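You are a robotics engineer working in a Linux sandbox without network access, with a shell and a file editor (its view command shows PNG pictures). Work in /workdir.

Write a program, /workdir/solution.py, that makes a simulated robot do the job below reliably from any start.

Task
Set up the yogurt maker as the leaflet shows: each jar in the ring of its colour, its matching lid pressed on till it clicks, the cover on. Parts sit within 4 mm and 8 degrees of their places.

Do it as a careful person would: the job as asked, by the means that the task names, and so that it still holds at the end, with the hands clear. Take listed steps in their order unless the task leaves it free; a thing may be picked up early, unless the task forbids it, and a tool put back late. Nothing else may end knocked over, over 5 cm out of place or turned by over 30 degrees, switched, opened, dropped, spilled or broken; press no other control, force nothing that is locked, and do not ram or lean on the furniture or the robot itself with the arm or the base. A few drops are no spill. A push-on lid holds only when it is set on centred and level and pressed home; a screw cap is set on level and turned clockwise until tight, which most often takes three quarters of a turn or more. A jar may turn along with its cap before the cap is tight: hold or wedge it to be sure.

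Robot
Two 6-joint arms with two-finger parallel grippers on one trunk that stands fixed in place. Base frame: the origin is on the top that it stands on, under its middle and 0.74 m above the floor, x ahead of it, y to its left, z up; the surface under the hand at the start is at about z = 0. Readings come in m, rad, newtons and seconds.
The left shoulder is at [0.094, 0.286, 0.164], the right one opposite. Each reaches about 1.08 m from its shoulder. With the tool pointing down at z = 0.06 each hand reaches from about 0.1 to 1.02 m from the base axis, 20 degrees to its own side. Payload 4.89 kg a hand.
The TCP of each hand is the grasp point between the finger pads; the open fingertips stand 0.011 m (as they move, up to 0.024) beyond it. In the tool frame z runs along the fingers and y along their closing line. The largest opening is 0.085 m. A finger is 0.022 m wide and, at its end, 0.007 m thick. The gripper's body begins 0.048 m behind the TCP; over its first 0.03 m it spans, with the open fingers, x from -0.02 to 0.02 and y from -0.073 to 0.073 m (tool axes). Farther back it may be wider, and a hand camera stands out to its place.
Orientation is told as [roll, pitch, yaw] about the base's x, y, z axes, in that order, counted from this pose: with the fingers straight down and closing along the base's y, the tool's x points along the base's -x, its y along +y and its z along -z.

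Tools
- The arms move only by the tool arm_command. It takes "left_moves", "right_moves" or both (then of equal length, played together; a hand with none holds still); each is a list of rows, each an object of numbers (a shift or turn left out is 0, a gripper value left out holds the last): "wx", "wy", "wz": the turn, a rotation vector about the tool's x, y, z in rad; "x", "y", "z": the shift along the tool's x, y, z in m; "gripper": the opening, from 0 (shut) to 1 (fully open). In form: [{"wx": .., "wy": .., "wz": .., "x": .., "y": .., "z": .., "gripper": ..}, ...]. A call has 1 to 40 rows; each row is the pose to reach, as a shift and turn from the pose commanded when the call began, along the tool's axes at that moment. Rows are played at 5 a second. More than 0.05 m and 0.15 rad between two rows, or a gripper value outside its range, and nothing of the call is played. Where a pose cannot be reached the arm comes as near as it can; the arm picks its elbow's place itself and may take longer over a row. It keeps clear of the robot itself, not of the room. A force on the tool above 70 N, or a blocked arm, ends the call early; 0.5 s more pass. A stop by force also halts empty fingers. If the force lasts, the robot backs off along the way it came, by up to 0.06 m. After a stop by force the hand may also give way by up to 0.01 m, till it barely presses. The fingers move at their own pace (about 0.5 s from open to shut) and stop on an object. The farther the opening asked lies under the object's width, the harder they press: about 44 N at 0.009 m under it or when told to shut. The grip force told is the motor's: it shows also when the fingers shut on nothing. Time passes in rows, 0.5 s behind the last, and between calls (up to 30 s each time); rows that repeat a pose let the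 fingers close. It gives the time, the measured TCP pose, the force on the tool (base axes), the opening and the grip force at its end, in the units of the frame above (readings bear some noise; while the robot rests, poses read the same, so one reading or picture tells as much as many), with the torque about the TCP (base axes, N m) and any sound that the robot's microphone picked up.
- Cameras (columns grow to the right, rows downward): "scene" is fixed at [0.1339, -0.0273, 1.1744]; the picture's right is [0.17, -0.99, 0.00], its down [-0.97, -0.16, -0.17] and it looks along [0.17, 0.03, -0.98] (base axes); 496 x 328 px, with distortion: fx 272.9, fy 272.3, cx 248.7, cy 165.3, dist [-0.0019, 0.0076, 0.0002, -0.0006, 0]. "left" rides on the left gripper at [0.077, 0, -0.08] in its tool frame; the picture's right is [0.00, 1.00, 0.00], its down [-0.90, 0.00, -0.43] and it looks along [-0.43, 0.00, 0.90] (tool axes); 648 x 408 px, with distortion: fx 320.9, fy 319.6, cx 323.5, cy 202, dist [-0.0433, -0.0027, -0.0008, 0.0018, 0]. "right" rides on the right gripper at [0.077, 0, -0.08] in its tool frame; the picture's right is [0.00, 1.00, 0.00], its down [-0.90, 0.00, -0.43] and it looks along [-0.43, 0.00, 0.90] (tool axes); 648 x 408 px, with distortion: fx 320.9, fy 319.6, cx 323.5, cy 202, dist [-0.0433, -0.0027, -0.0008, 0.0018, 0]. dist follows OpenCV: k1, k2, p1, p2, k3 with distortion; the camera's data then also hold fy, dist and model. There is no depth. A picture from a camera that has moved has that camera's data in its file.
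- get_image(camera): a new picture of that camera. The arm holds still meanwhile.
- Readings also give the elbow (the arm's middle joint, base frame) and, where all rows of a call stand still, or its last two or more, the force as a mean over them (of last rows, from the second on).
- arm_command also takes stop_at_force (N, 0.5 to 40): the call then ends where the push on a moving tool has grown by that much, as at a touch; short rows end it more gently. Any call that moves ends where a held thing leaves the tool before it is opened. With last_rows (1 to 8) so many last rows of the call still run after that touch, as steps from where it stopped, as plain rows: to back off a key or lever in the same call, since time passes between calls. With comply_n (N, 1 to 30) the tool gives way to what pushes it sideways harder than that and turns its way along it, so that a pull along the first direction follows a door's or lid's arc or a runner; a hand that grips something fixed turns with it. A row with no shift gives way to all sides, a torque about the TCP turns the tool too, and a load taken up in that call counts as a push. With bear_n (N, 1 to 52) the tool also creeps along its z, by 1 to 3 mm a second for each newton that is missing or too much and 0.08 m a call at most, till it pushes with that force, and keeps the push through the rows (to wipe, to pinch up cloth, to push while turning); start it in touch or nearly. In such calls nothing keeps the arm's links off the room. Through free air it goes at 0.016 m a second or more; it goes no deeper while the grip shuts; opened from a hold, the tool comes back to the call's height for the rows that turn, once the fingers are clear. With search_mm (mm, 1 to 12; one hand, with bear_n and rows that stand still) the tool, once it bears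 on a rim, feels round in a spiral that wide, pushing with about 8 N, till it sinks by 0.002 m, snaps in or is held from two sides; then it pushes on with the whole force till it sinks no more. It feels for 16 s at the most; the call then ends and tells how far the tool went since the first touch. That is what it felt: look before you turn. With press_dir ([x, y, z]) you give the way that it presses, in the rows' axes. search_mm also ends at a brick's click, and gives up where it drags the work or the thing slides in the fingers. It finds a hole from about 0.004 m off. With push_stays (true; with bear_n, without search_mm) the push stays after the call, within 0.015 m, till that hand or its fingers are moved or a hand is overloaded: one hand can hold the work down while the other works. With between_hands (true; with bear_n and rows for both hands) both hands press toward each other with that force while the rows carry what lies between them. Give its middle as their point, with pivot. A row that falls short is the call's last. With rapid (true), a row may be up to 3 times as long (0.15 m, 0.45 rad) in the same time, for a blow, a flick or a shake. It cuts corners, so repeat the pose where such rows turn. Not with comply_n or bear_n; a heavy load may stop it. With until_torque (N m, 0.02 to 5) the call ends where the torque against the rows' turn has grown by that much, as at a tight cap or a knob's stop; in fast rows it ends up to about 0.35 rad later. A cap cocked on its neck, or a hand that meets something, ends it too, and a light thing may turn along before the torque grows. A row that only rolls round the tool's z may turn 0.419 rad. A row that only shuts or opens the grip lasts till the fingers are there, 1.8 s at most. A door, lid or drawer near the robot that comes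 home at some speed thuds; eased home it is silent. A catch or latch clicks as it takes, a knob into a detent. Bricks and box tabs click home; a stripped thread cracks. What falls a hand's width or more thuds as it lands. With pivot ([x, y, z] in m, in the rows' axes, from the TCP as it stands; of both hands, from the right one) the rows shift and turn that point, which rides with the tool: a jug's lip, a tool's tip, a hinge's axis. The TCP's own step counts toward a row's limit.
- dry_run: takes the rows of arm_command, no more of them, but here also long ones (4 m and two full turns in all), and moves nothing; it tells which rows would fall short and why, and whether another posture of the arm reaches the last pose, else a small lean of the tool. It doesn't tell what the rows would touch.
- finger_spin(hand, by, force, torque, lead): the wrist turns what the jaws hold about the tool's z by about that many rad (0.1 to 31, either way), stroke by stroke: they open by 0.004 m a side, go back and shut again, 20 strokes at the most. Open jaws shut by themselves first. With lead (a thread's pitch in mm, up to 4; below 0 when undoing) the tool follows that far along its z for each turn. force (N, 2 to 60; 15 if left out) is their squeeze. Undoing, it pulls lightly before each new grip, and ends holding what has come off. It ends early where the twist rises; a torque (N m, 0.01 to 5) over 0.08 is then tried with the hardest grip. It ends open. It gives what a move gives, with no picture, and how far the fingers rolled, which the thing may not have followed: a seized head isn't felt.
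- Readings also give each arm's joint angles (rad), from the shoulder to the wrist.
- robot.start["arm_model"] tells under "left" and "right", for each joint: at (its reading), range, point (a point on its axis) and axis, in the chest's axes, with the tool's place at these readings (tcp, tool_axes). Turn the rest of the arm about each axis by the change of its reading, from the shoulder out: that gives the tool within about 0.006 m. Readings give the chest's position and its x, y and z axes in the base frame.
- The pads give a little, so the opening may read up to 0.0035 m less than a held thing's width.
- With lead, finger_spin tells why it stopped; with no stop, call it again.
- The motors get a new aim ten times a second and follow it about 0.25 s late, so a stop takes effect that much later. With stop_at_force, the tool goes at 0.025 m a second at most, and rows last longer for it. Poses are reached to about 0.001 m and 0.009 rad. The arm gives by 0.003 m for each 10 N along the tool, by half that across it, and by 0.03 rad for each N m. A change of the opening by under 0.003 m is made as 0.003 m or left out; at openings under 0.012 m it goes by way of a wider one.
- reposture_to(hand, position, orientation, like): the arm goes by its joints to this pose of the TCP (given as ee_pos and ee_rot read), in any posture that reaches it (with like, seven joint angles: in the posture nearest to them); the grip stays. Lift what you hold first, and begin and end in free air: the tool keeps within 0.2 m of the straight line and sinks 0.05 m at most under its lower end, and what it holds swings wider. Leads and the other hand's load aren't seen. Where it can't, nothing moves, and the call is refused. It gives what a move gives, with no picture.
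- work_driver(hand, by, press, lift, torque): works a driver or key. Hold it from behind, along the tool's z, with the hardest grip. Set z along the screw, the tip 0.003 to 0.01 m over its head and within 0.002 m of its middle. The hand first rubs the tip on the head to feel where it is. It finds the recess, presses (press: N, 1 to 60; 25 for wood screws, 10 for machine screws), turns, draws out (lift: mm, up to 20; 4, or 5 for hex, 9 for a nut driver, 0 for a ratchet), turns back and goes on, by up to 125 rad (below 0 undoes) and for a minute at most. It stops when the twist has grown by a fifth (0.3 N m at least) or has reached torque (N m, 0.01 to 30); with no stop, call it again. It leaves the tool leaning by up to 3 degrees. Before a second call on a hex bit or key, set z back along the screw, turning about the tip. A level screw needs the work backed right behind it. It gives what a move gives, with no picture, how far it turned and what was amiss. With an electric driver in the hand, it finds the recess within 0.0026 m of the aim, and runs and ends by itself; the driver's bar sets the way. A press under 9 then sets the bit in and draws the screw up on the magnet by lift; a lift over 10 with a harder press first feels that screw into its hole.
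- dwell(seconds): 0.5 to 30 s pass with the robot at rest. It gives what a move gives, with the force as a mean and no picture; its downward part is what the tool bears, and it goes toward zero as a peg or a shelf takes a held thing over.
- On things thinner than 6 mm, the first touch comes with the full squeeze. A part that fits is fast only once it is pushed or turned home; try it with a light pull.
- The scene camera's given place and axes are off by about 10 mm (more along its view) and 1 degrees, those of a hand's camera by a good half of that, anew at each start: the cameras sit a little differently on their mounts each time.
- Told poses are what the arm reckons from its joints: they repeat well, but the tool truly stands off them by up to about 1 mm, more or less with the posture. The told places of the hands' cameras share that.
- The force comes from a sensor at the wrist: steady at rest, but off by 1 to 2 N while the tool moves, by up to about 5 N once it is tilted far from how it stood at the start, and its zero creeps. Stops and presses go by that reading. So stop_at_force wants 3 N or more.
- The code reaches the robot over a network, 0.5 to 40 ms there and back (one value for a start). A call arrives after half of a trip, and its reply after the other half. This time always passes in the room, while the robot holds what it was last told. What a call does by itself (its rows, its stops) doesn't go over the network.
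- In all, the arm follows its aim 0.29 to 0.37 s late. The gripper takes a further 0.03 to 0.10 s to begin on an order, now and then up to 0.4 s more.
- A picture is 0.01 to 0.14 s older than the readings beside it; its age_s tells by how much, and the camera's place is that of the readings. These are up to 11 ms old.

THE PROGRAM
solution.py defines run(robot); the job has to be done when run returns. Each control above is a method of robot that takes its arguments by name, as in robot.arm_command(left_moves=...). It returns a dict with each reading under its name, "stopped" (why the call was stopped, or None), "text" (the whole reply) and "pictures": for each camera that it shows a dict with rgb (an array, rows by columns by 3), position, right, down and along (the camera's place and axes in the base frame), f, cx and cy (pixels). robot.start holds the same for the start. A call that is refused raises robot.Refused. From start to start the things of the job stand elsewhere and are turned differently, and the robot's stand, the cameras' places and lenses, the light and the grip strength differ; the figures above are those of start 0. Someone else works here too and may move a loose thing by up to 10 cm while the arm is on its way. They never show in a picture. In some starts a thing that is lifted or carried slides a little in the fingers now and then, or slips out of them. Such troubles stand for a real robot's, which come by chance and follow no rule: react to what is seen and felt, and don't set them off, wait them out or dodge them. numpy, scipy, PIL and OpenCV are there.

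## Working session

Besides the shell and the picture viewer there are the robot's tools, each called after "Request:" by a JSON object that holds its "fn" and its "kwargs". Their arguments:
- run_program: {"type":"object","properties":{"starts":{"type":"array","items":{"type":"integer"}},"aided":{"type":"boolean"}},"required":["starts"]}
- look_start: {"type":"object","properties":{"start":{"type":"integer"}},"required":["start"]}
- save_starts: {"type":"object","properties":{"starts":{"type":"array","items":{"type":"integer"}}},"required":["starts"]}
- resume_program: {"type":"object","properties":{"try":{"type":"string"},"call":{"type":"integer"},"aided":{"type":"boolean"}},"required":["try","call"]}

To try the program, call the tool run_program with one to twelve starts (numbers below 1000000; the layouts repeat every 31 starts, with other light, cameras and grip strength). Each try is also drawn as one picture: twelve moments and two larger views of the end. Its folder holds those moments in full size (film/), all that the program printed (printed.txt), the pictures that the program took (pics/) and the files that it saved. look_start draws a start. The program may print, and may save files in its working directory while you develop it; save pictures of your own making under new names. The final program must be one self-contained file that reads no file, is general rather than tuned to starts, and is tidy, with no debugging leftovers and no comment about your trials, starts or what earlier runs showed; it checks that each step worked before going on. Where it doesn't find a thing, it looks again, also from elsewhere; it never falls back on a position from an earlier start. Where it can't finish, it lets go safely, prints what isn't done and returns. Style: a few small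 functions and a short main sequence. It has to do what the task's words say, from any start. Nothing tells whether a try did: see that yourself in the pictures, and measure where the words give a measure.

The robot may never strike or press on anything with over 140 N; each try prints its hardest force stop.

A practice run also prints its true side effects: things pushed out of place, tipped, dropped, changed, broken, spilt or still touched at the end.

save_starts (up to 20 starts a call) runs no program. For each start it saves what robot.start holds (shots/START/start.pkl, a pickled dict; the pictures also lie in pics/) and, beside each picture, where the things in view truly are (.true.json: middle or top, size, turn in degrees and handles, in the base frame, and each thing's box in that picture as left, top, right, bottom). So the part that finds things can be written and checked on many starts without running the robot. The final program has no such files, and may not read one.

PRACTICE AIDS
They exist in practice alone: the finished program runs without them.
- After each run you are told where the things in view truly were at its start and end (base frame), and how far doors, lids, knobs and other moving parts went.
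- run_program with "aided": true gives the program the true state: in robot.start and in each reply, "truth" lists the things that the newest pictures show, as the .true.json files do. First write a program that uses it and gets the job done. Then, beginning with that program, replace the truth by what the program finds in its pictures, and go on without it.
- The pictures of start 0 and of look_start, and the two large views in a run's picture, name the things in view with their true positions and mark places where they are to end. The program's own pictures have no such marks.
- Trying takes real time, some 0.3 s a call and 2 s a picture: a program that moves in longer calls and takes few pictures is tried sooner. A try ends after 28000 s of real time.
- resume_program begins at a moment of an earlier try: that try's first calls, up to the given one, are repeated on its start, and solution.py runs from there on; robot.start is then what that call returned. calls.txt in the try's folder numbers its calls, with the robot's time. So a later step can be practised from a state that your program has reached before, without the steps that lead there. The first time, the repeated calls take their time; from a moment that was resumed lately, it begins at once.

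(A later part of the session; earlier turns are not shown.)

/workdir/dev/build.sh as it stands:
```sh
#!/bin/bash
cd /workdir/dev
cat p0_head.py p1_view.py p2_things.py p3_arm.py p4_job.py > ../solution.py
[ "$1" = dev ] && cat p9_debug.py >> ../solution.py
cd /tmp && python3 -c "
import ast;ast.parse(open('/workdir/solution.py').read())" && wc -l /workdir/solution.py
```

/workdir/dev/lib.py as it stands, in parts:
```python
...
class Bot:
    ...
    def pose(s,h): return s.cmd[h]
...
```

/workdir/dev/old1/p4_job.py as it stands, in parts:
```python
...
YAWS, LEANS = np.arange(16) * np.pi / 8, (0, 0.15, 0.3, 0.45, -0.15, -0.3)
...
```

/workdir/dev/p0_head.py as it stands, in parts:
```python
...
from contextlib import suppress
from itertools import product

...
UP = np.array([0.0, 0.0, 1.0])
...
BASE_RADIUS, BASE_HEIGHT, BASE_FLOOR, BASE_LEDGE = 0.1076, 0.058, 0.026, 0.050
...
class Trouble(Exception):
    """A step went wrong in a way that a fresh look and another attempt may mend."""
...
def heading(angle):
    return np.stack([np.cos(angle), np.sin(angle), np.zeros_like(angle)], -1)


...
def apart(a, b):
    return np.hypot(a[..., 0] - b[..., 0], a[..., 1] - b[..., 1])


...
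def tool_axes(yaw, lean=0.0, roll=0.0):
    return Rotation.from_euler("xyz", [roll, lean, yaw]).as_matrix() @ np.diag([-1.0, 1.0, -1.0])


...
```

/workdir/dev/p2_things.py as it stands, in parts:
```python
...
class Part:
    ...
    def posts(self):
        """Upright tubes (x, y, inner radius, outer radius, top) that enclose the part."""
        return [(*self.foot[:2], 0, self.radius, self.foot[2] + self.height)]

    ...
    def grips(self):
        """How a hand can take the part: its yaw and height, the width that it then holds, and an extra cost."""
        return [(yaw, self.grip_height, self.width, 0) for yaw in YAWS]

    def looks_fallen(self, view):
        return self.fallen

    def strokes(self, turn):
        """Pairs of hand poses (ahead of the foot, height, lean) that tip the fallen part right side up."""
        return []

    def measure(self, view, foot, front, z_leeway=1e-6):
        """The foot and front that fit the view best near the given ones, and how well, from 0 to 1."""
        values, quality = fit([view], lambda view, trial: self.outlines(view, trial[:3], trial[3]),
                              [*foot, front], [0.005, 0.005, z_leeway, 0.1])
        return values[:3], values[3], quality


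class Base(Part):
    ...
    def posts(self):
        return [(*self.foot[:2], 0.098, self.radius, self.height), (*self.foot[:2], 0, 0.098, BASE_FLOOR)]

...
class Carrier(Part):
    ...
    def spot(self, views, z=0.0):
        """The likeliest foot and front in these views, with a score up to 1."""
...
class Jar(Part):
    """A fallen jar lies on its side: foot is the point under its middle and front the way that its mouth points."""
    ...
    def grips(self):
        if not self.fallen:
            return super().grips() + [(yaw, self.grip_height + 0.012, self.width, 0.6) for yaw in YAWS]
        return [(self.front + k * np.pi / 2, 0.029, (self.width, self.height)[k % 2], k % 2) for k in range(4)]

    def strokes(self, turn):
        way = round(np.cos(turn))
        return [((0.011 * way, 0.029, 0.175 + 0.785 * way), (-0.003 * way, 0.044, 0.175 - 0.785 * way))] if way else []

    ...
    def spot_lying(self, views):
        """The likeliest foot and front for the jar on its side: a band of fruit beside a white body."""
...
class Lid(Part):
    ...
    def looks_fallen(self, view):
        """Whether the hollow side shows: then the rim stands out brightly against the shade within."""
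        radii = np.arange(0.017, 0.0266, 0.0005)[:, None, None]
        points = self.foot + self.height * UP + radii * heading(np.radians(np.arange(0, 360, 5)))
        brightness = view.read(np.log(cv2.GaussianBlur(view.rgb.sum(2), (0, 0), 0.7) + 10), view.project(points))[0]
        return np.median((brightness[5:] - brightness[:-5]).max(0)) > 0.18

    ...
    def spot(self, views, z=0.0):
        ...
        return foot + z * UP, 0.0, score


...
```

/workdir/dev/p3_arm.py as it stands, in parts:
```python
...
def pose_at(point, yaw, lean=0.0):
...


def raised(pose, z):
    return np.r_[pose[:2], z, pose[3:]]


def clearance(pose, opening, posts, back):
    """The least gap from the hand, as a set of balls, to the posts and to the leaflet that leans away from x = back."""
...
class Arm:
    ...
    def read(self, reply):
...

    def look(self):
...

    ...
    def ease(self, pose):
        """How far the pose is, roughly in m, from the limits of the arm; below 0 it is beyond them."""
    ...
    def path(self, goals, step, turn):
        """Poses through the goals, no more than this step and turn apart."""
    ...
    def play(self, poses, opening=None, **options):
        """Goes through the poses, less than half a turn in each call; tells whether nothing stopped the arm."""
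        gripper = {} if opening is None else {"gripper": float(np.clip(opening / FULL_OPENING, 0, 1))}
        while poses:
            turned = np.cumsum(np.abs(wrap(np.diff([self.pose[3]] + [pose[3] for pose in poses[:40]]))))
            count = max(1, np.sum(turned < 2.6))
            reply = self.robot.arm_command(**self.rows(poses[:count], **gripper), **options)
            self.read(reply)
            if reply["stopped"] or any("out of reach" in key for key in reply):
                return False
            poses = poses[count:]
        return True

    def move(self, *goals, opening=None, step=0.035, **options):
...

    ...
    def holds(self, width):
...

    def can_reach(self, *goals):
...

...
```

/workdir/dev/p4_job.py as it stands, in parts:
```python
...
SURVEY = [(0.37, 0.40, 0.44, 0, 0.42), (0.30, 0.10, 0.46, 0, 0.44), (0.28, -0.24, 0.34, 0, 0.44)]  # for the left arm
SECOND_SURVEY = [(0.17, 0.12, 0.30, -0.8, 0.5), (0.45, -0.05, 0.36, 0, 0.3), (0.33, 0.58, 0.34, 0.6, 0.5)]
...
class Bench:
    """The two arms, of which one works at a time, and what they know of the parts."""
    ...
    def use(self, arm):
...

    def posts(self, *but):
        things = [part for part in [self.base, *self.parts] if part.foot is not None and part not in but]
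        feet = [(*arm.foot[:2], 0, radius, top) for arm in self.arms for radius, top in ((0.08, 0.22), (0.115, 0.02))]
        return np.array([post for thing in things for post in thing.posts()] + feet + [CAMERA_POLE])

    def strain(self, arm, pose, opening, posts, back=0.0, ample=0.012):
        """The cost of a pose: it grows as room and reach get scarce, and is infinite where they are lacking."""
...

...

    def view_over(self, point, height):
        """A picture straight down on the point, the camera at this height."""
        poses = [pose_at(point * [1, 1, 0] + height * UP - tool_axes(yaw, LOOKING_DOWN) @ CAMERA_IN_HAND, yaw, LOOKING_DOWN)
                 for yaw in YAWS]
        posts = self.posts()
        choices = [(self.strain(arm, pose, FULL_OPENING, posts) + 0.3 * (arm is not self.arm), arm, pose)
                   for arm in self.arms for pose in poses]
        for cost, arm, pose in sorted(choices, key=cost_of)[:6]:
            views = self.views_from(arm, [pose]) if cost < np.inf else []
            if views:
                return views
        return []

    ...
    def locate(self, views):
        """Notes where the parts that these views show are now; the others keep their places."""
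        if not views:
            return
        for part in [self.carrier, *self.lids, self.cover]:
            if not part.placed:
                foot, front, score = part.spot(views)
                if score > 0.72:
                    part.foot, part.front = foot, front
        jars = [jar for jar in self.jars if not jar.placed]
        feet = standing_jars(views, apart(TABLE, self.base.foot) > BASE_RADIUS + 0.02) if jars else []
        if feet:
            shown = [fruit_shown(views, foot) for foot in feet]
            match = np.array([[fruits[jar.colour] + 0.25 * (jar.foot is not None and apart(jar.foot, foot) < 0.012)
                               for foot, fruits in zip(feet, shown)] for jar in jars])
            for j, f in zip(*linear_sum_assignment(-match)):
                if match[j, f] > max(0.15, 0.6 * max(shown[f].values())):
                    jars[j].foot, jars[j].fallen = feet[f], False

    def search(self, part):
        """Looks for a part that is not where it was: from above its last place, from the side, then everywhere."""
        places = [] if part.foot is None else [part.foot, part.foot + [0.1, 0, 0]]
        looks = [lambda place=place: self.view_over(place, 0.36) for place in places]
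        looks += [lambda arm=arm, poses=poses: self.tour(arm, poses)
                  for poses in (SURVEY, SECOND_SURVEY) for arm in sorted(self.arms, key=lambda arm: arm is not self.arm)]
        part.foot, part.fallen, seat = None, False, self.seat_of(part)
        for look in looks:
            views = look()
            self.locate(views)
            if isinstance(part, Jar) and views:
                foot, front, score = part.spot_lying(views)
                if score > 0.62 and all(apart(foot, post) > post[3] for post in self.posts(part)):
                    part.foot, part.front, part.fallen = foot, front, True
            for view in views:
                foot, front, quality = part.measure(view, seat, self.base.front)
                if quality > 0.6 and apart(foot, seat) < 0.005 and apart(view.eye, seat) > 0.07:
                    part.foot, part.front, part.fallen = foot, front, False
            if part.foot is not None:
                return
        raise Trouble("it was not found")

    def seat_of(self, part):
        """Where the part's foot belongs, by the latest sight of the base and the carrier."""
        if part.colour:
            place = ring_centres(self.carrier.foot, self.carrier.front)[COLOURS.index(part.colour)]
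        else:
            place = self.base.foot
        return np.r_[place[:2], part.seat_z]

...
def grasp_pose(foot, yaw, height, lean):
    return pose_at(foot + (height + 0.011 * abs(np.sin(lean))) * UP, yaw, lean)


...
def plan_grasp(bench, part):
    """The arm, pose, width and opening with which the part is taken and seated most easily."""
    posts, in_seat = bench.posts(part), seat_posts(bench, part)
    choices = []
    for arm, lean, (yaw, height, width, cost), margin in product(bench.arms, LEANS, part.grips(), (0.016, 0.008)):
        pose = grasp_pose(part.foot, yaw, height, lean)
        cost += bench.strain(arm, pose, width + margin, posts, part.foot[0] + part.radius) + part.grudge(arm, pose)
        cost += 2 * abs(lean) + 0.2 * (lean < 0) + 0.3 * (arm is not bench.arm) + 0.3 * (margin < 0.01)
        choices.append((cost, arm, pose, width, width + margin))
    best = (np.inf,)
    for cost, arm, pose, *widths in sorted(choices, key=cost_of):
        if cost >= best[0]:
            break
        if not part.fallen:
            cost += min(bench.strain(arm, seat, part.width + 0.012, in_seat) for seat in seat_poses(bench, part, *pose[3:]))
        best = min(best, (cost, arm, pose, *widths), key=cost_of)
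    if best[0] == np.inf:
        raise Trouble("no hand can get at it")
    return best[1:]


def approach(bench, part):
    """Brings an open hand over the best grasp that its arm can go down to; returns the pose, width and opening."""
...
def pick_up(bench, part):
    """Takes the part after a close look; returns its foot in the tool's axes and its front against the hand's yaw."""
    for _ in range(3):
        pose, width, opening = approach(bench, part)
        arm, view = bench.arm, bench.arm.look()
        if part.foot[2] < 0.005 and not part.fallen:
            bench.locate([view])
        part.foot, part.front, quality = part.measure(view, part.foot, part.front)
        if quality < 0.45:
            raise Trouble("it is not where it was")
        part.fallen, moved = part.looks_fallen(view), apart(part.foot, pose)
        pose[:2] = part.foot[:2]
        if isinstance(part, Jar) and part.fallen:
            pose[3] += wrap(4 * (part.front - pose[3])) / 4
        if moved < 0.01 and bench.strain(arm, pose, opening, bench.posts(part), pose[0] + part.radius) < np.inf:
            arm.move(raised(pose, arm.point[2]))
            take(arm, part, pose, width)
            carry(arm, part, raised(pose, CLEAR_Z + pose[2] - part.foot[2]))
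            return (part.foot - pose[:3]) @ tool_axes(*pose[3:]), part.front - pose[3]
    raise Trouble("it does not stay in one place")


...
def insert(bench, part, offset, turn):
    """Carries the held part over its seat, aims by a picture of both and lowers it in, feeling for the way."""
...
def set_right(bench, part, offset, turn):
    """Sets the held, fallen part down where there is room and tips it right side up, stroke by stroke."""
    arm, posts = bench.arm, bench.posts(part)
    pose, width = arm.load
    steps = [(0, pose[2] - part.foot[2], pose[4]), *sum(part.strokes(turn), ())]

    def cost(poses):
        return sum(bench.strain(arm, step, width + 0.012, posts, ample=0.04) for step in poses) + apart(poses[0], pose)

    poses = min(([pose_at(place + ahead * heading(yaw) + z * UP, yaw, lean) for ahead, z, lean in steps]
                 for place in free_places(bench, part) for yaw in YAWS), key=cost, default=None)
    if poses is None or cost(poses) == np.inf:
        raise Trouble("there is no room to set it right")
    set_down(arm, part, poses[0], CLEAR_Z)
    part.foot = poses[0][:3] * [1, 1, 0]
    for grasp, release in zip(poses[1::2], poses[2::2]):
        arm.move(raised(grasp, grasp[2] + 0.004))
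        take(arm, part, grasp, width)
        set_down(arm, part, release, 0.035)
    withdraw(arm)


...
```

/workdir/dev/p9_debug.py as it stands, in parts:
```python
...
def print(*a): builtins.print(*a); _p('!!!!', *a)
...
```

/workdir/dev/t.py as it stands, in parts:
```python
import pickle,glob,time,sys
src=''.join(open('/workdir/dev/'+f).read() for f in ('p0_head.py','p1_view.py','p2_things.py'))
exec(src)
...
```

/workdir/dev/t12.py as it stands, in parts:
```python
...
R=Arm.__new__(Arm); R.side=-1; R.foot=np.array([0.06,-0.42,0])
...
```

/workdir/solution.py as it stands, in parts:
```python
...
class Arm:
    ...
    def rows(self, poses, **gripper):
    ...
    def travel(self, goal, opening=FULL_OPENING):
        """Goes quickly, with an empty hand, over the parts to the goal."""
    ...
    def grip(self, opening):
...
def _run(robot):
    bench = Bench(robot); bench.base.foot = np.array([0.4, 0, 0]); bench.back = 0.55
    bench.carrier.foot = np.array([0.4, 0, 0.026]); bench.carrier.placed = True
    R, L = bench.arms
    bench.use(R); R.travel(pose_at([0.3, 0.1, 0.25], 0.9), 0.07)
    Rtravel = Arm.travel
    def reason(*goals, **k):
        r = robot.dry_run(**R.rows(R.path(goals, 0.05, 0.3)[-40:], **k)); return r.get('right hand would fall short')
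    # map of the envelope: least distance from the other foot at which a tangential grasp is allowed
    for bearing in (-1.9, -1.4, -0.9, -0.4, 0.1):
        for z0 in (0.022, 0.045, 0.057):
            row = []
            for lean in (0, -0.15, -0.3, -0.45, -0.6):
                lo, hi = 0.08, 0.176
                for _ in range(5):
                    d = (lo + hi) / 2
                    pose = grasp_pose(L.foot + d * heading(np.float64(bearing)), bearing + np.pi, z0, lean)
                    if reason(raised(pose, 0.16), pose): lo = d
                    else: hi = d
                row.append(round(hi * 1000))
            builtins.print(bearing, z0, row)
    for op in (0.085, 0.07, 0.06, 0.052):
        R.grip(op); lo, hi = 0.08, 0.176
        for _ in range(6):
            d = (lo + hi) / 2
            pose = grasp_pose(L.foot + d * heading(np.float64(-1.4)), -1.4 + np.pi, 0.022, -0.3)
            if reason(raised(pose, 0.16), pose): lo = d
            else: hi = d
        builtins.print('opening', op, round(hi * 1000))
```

Request:
{"fn": "run_program", "kwargs": {"starts": [44]}}

```text
start 44: the program ran to its end; ended at 25 s after 406 calls; force stops 0; side effects: none; picture: runs/019_start44/film.png
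truly, at the start (base frame, m): yogurt maker base middle [0.427, 0.01, 0.029], turned -103.0 degrees; jar carrier middle [0.45, 0.432, 0.039], turned -167.0 degrees; strawberry yogurt jar middle [0.325, 0.265, 0.033], turned -12.0 degrees; blueberry yogurt jar middle [0.197, 0.27, 0.033], turned 24.0 degrees; lemon yogurt jar middle [0.154, 0.076, 0.033], turned -95.0 degrees; peach yogurt jar middle [0.059, 0.094, 0.033], turned 12.0 degrees; dome cover middle [0.454, -0.427, 0.043], turned -5.0 degrees; red jar lid middle [0.324, -0.171, 0.007], turned -103.0 degrees; purple jar lid middle [0.158, -0.274, 0.007], turned -122.0 degrees; yellow jar lid middle [0.237, 0.014, 0.007], turned -153.0 degrees; green jar lid middle [0.229, -0.175, 0.007], turned 11.0 degrees; orange jar lid middle [0.126, -0.055, 0.007], turned 84.0 degrees; leaflet middle [0.708, 0.003, 0.133], turned -89.0 degrees
truly, at the end (base frame, m): yogurt maker base middle [0.427, 0.01, 0.029], turned -103.0 degrees; jar carrier middle [0.45, 0.432, 0.039], turned -167.0 degrees; strawberry yogurt jar middle [0.325, 0.265, 0.033], turned -12.0 degrees; blueberry yogurt jar middle [0.197, 0.27, 0.033], turned 24.0 degrees; lemon yogurt jar middle [0.154, 0.076, 0.033], turned -95.0 degrees; kiwi yogurt jar middle [0.078, 0.304, 0.033], turned -109.0 degrees; peach yogurt jar middle [0.059, 0.094, 0.033], turned 12.0 degrees; dome cover middle [0.454, -0.427, 0.043], turned -5.0 degrees; red jar lid middle [0.324, -0.171, 0.007], turned -103.0 degrees; purple jar lid middle [0.158, -0.274, 0.007], turned -122.0 degrees; yellow jar lid middle [0.237, 0.014, 0.007], turned -153.0 degrees; green jar lid middle [0.229, -0.175, 0.007], turned 11.0 degrees; orange jar lid middle [0.126, -0.055,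 0.007], turned 84.0 degrees; leaflet middle [0.708, 0.003, 0.133], turned -89.0 degrees
-1.9 0.022 [140, 128, 113, 110, 113]
-1.9 0.045 [140, 128, 113, 110, 113]
-1.9 0.057 [140, 128, 113, 110, 113]
-1.4 0.022 [137, 125, 113, 116, 116]
-1.4 0.045 [137, 125, 113, 116, 116]
-1.4 0.057 [137, 125, 113, 116, 116]
-0.9 0.022 [134, 122, 107, 110, 110]
-0.9 0.045 [134, 122, 107, 110, 110]
-0.9 0.057 [134, 122, 107, 110, 110]
-0.4 0.022 [131, 119, 113, 113, 116]
-0.4 0.045 [131, 119, 113, 113, 116]
-0.4 0.057 [131, 119, 113, 113, 116]
0.1 0.022 [173, 137, 107, 107, 176]
0.1 0.045 [170, 131, 107, 107, 176]
0.1 0.057 [167, 128, 107, 107, 176]
opening 0.085 109
opening 0.07 112
opening 0.06 113
opening 0.052 115
```

```bash
cd /workdir/dev
python3 - <<'EOF'
def sub(f, a, b):
    s=open(f).read(); assert s.count(a)==1, (f,s.count(a),a); open(f,'w').write(s.replace(a,b))
def between(f,a,b,new):
    s=open(f).read(); i=s.index(a); j=s.index(b,i) if b else len(s); open(f,'w').write(s[:i]+new+s[j:])
f='p2_things.py'
sub(f,'''its yaw and height, the width that it then holds, and an extra cost."""
        return [(yaw, self.grip_height, self.width, 0) for yaw in YAWS]''','''its yaw and height, and the width that it then holds."""
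        return [(yaw, self.grip_height, self.width) for yaw in YAWS]''')
sub(f,'''super().grips() + [(yaw, self.grip_height + 0.012, self.width, 0.6) for yaw in YAWS]''','super().grips()')
sub(f,'''[k % 2], k % 2) for''','''[k % 2]) for''')
f='p4_job.py'
sub(f,'''    return pose_at(foot + (height + 0.011 * abs(np.sin(lean))) * UP, yaw, lean)''','''    """A leaning hand stands a little higher and to the side, so that its fingertips are still at the part's middle."""
    return pose_at(foot + 0.018 * np.sin(lean) * heading(yaw) + (height + 0.011 * abs(np.sin(lean))) * UP, yaw, lean)''')
sub(f,'(yaw, height, width, cost), margin','(yaw, height, width), margin')
sub(f,'cost += bench.strain(arm, pose, width + margin','cost = bench.strain(arm, pose, width + margin')
sub(f,' + 0.3 * (margin < 0.01)\n',' + 0.3 * (margin < 0.01) + (width > part.width)\n')
sub(f,'''        arm, view = bench.arm, bench.arm.look()
''','''        arm, view, planned = bench.arm, bench.arm.look(), part.foot
''')
sub(f,'''        part.fallen, moved = part.looks_fallen(view), apart(part.foot, pose)
        pose[:2] = part.foot[:2]
''','''        part.fallen = part.looks_fallen(view)
        pose[:3] += part.foot - planned
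''')
sub(f,'''        if moved < 0.01 and bench.strain(arm, pose, opening, bench.posts(part), pose[0] + part.radius) < np.inf:''','''        strain = bench.strain(arm, pose, opening, bench.posts(part), part.foot[0] + part.radius)
        if apart(part.foot, planned) < 0.01 and strain < np.inf and arm.can_reach(pose):''')
sub(f,'''    steps = [(0, pose[2] - part.foot[2], pose[4]), *sum(part.strokes(turn), ())]
''','''    ahead, _, z = -tool_axes(0, pose[4]) @ offset
    steps = [(ahead, z, pose[4]), *sum(part.strokes(turn), ())]
''')
sub(f,'''[(*arm.foot[:2], 0, radius, top) for arm in self.arms for radius, top in ((0.08, 0.22), (0.115, 0.02))]''','''[(*arm.foot[:2], 0, 0.088, 0.22) for arm in self.arms]''')
EOF
python3 - <<'EOF'
import os; os.chdir('/workdir/dev')
import sys; sys.path.insert(0,'.')
from t12 import *
E=[min(R.ease(g),R.ease(raised(g,0.185))) for g,*_ in rows]
for r in (0.08,0.084,0.088,0.092,0.096):
    tab=Counter()
    for (g,why,first,t),e in zip(rows,E):
        if why and ('joint' in why or first<-4): continue
        c=clearance(g,0.085,np.array([(0.06,0.42,0,r,0.22),(0.06,-0.42,0,r,0.22),(0,0,0,0.05,0.13)]),9)
        k='no' if e<=0 or c<0.001 else 'tight' if e<0.02 or c<0.008 else 'ok'
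        tab[k,why is not None]+=1
    print(r,sorted(tab.items()))
EOF
```

```text
0.08 [(('no', False), 130), (('no', True), 325), (('ok', False), 1099), (('ok', True), 23), (('tight', False), 306), (('tight', True), 33)]
0.084 [(('no', False), 135), (('no', True), 332), (('ok', False), 1096), (('ok', True), 21), (('tight', False), 304), (('tight', True), 28)]
0.088 [(('no', False), 143), (('no', True), 338), (('ok', False), 1084), (('ok', True), 15), (('tight', False), 308), (('tight', True), 28)]
0.092 [(('no', False), 151), (('no', True), 341), (('ok', False), 1074), (('ok', True), 8), (('tight', False), 310), (('tight', True), 32)]
0.096 [(('no', False), 165), (('no', True), 352), (('ok', False), 1066), (('ok', True), 7), (('tight', False), 304), (('tight', True), 22)]
```

```bash
cd /workdir/dev; sed -i 's/(\*arm.foot\[:2\], 0, 0.088, 0.22)/(*arm.foot[:2], 0, 0.09, 0.22)/' p4_job.py
cat > xc_reach.py <<'EOF'

def _run(robot):
    bench = Bench(robot); bench.base.foot = np.array([0.4, 0, 0]); bench.back = 0.55
    bench.carrier.foot = np.array([0.4, 0, 0.026]); bench.carrier.placed = True
    R, L = bench.arms
    bench.use(R); R.travel(pose_at([0.3, 0.1, 0.25], 0.9), 0.085)
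    def reason(*goals, **k):
        r = robot.dry_run(**R.rows(R.path(goals, 0.05, 0.3)[-40:], **k)); return r.get('right hand would fall short')
    for op in (0.085, 0.052):
        lo, hi = 0.08, 0.176
        for _ in range(7):
            d = (lo + hi) / 2
            pose = grasp_pose(L.foot + d * heading(np.float64(-1.4)), -1.4 + np.pi, 0.022, -0.3)
            if reason(raised(pose, 0.16), pose, gripper=op / 0.085): lo = d
            else: hi = d
        builtins.print('opening in rows', op, round(hi * 1000, 1))
    R.grip(0.06)
    def trial(part, foot):
        part.foot = foot; part.failed_grasps = []
        for n in range(25):
            try: arm, pose, width, opening = plan_grasp(bench, part)
            except Trouble: return 'none'
            if arm is not R: return f'L{n}'
            if not reason(raised(pose, 0.16), pose): return f'{n}:{pose[4]}'
            part.failed_grasps.append((arm, pose))
        return 'FAIL'
    for part in (bench.lids[0], bench.jars[0]):
        for name, centre, bearings, ds in (('other', L.foot, (-2.0, -1.5, -1.0, -0.5, 0, 0.5, 1.0), (0.11, 0.117, 0.13, 0.15, 0.18)), ('own', R.foot, (-1.3, -0.8, -0.4, 0), (0.12, 0.15, 0.18, 0.22)), ('pole', np.zeros(3), (-1.2, 0, 1.2), (0.08, 0.1))):
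            for b in bearings:
                builtins.print(part.name, name, b, [trial(part, centre + d * heading(np.float64(b))) for d in ds])
        part.foot = None
EOF
./build.sh dev; cat xc_reach.py >> ../solution.py
```

```text
1168 /workdir/solution.py
```

Request:
{"fn": "run_program", "kwargs": {"starts": [44]}}

```text
start 44: the program ran to its end; ended at 36 s after 227 calls; force stops 0; side effects: none; picture: runs/020_start44/film.png
truly, at the start (base frame, m): yogurt maker base middle [0.427, 0.01, 0.029], turned -103.0 degrees; jar carrier middle [0.45, 0.432, 0.039], turned -167.0 degrees; strawberry yogurt jar middle [0.325, 0.265, 0.033], turned -12.0 degrees; blueberry yogurt jar middle [0.197, 0.27, 0.033], turned 24.0 degrees; lemon yogurt jar middle [0.154, 0.076, 0.033], turned -95.0 degrees; peach yogurt jar middle [0.059, 0.094, 0.033], turned 12.0 degrees; dome cover middle [0.454, -0.427, 0.043], turned -5.0 degrees; red jar lid middle [0.324, -0.171, 0.007], turned -103.0 degrees; purple jar lid middle [0.158, -0.274, 0.007], turned -122.0 degrees; yellow jar lid middle [0.237, 0.014, 0.007], turned -153.0 degrees; green jar lid middle [0.229, -0.175, 0.007], turned 11.0 degrees; orange jar lid middle [0.126, -0.055, 0.007], turned 84.0 degrees; leaflet middle [0.708, 0.003, 0.133], turned -89.0 degrees
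truly, at the end (base frame, m): yogurt maker base middle [0.427, 0.01, 0.029], turned -103.0 degrees; jar carrier middle [0.45, 0.432, 0.039], turned -167.0 degrees; strawberry yogurt jar middle [0.325, 0.265, 0.033], turned -12.0 degrees; blueberry yogurt jar middle [0.197, 0.27, 0.033], turned 24.0 degrees; lemon yogurt jar middle [0.154, 0.076, 0.033], turned -95.0 degrees; kiwi yogurt jar middle [0.078, 0.304, 0.033], turned -109.0 degrees; peach yogurt jar middle [0.059, 0.094, 0.033], turned 12.0 degrees; dome cover middle [0.454, -0.427, 0.043], turned -5.0 degrees; red jar lid middle [0.324, -0.171, 0.007], turned -103.0 degrees; purple jar lid middle [0.158, -0.274, 0.007], turned -122.0 degrees; yellow jar lid middle [0.237, 0.014, 0.007], turned -153.0 degrees; green jar lid middle [0.229, -0.175, 0.007], turned 11.0 degrees; orange jar lid middle [0.126, -0.055, 0.007], turned 84.0 degrees; leaflet middle [0.708, 0.003, 0.133], turned -89.0 degrees
opening in rows 0.085 104.0
opening in rows 0.052 104.0
red lid other -2.0 ['0:-0.3', '3:-0.45', '0:-0.15', '0:0.0', '0:0.0']
red lid other -1.5 ['FAIL', '3:-0.45', '0:-0.15', '0:0.0', '0:0.0']
red lid other -1.0 ['0:-0.3', '1:-0.3', '0:-0.15', '0:0.0', '0:0.0']
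red lid other -0.5 ['0:-0.3', '1:-0.45', '0:-0.15', '0:0.0', '0:0.0']
red lid other 0 ['0:-0.3', '0:-0.3', '0:-0.45', '0:0.45', '0:0.0']
red lid other 0.5 ['none', 'none', 'L0', 'L2', 'L0']
red lid other 1.0 ['none', 'none', 'L0', 'L0', 'L0']
red lid own -1.3 ['none', '2:0.45', '0:0.45', '0:0.3']
red lid own -0.8 ['none', '2:0.45', '0:0.45', '0:0.3']
red lid own -0.4 ['none', 'L1', '0:0.45', '0:0.3']
red lid own 0 ['L0', 'L0', '0:0.45', '0:0.3']
red lid pole -1.2 ['0:-0.15', '0:0.0']
red lid pole 0 ['0:-0.15', '0:0.0']
red lid pole 1.2 ['L0', 'L0']
red jar other -2.0 ['0:-0.3', '3:-0.45', '0:-0.15', '0:0.0', '0:0.0']
red jar other -1.5 ['L3', '3:-0.45', '0:-0.15', '0:0.0', '0:0.0']
red jar other -1.0 ['0:-0.3', '1:-0.3', '0:-0.15', '0:0.0', '0:0.0']
red jar other -0.5 ['0:-0.3', '1:-0.3', '0:-0.15', '0:0.0', '0:0.0']
red jar other 0 ['0:-0.3', '0:-0.3', '0:-0.3', '0:0.45', '0:0.0']
red jar other 0.5 ['L0', 'L0', 'L0', '0:0.45', 'L0']
red jar other 1.0 ['L0', 'L0', 'L0', 'L0', 'L0']
red jar own -1.3 ['FAIL', '2:0.45', '0:0.45', '0:0.15']
red jar own -0.8 ['FAIL', '2:0.45', '0:0.45', '0:0.15']
red jar own -0.4 ['FAIL', 'L2', '0:0.45', '0:0.15']
red jar own 0 ['L0', 'L0', '0:0.45', '0:0.15']
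red jar pole -1.2 ['0:-0.15', '0:0.0']
red jar pole 0 ['0:-0.15', '0:0.0']
red jar pole 1.2 ['L0', 'L0']
```

```bash
cd /workdir/dev
python3 - <<'EOF'
def sub(f, a, b):
    s=open(f).read(); assert s.count(a)==1, (f,s.count(a),a); open(f,'w').write(s.replace(a,b))
def between(f,a,b,new):
    s=open(f).read(); i=s.index(a); j=s.index(b,i) if b else len(s); open(f,'w').write(s[:i]+new+s[j:])
f='p4_job.py'
between(f,'    def search(self, part):','    def seat_of','''    def locate_dropped(self, part, views):
        """Notes the part's place if the views show it where a fall may leave it: on its side, or in the base."""
        if isinstance(part, Jar):
            foot, front, score = part.spot_lying(views)
            if score > 0.62 and all(apart(foot, post) > post[3] for post in self.posts(part)):
                part.foot, part.front, part.fallen = foot, front, True
        if isinstance(part, Lid):
            foot, _, score = part.spot(views, BASE_FLOOR + Jar.height)
            if score > 0.85 and apart(foot, self.base.foot) < BASE_RADIUS:
                part.foot = foot
        seat = self.seat_of(part)
        for view in views:
            foot, front, quality = part.measure(view, seat, self.base.front)
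            if quality > 0.6 and apart(foot, seat) < 0.005 and apart(view.eye, seat) > 0.07:
                part.foot, part.front, part.fallen = foot, front, False

    def search(self, part):
        """Looks for a part that is not where it was: from above its last place, from the side, then everywhere."""
        places = [] if part.foot is None else [part.foot, part.foot + [0.1, 0, 0]]
        looks = [partial(self.view_over, place) for place in places]
        looks += [partial(self.tour, arm, poses) for poses in (SURVEY, SECOND_SURVEY)
                  for arm in sorted(self.arms, key=lambda arm: arm is not self.arm)]
        part.foot, part.fallen = None, False
        for look in looks:
            if views := look():
                self.locate(views)
                self.locate_dropped(part, views)
            if part.foot is not None:
                return
        raise Trouble("it was not found")

''')
sub(f,'''    def view_over(self, point, height):''','''    def view_over(self, point, height=0.36):''')
sub(f,'''        if not views:
            return
        for part in [self.carrier''','''        for part in [self.carrier''')
sub(f,'''    for _ in range(3):
        pose, width, opening = approach(bench, part)''','''    for _ in range(6):
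        pose, width, opening = approach(bench, part)''')
sub(f,'''        if apart(part.foot, planned) < 0.01 and strain < np.inf and arm.can_reach(pose):
            arm.move(raised(pose, arm.point[2]))
''','''        if strain == np.inf or not arm.can_reach(pose):
            part.failed_grasps.append((arm, pose))
        elif apart(part.foot, planned) < 0.01:
            arm.move(raised(pose, arm.point[2]))
''')
sub(f,'''raise Trouble("it does not stay in one place")''','''raise Trouble("no grasp suits it where it is")''')
sub('p0_head.py','from itertools','from functools import partial\nfrom itertools')
sub('p3_arm.py','''            if reply["stopped"] or any("out of reach" in key for key in reply):
''','''            short = any("out of reach" in key for key in reply) and np.linalg.norm(self.point - poses[count - 1][:3]) > 0.005
            if reply["stopped"] or short:
''')
EOF
./build.sh dev
cat > chk.py <<'EOF'
import sys,re,glob,numpy as np
# summarises runs: notes from log.txt
for d in sorted(glob.glob(f'/workdir/runs/{sys.argv[1]}_*')):
    L=open(d+'/log.txt').read().split('\n')
    notes=[l[5:] for l in L if l.startswith('!!!!')]
    srch=sum('search_mm' in l or 'since the first touch' in l for l in L); ref=sum('can_reach' in l and 'False' in l for l in L); oor=sum('out of reach' in l for l in L)
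    print(d.split('/')[-1],f'refused {ref} oor {oor} setright {sum("withdraw<set_right" in l and "grip" not in l for l in L)} |',' | '.join(notes))
EOF
```

```text
1179 /workdir/solution.py
```

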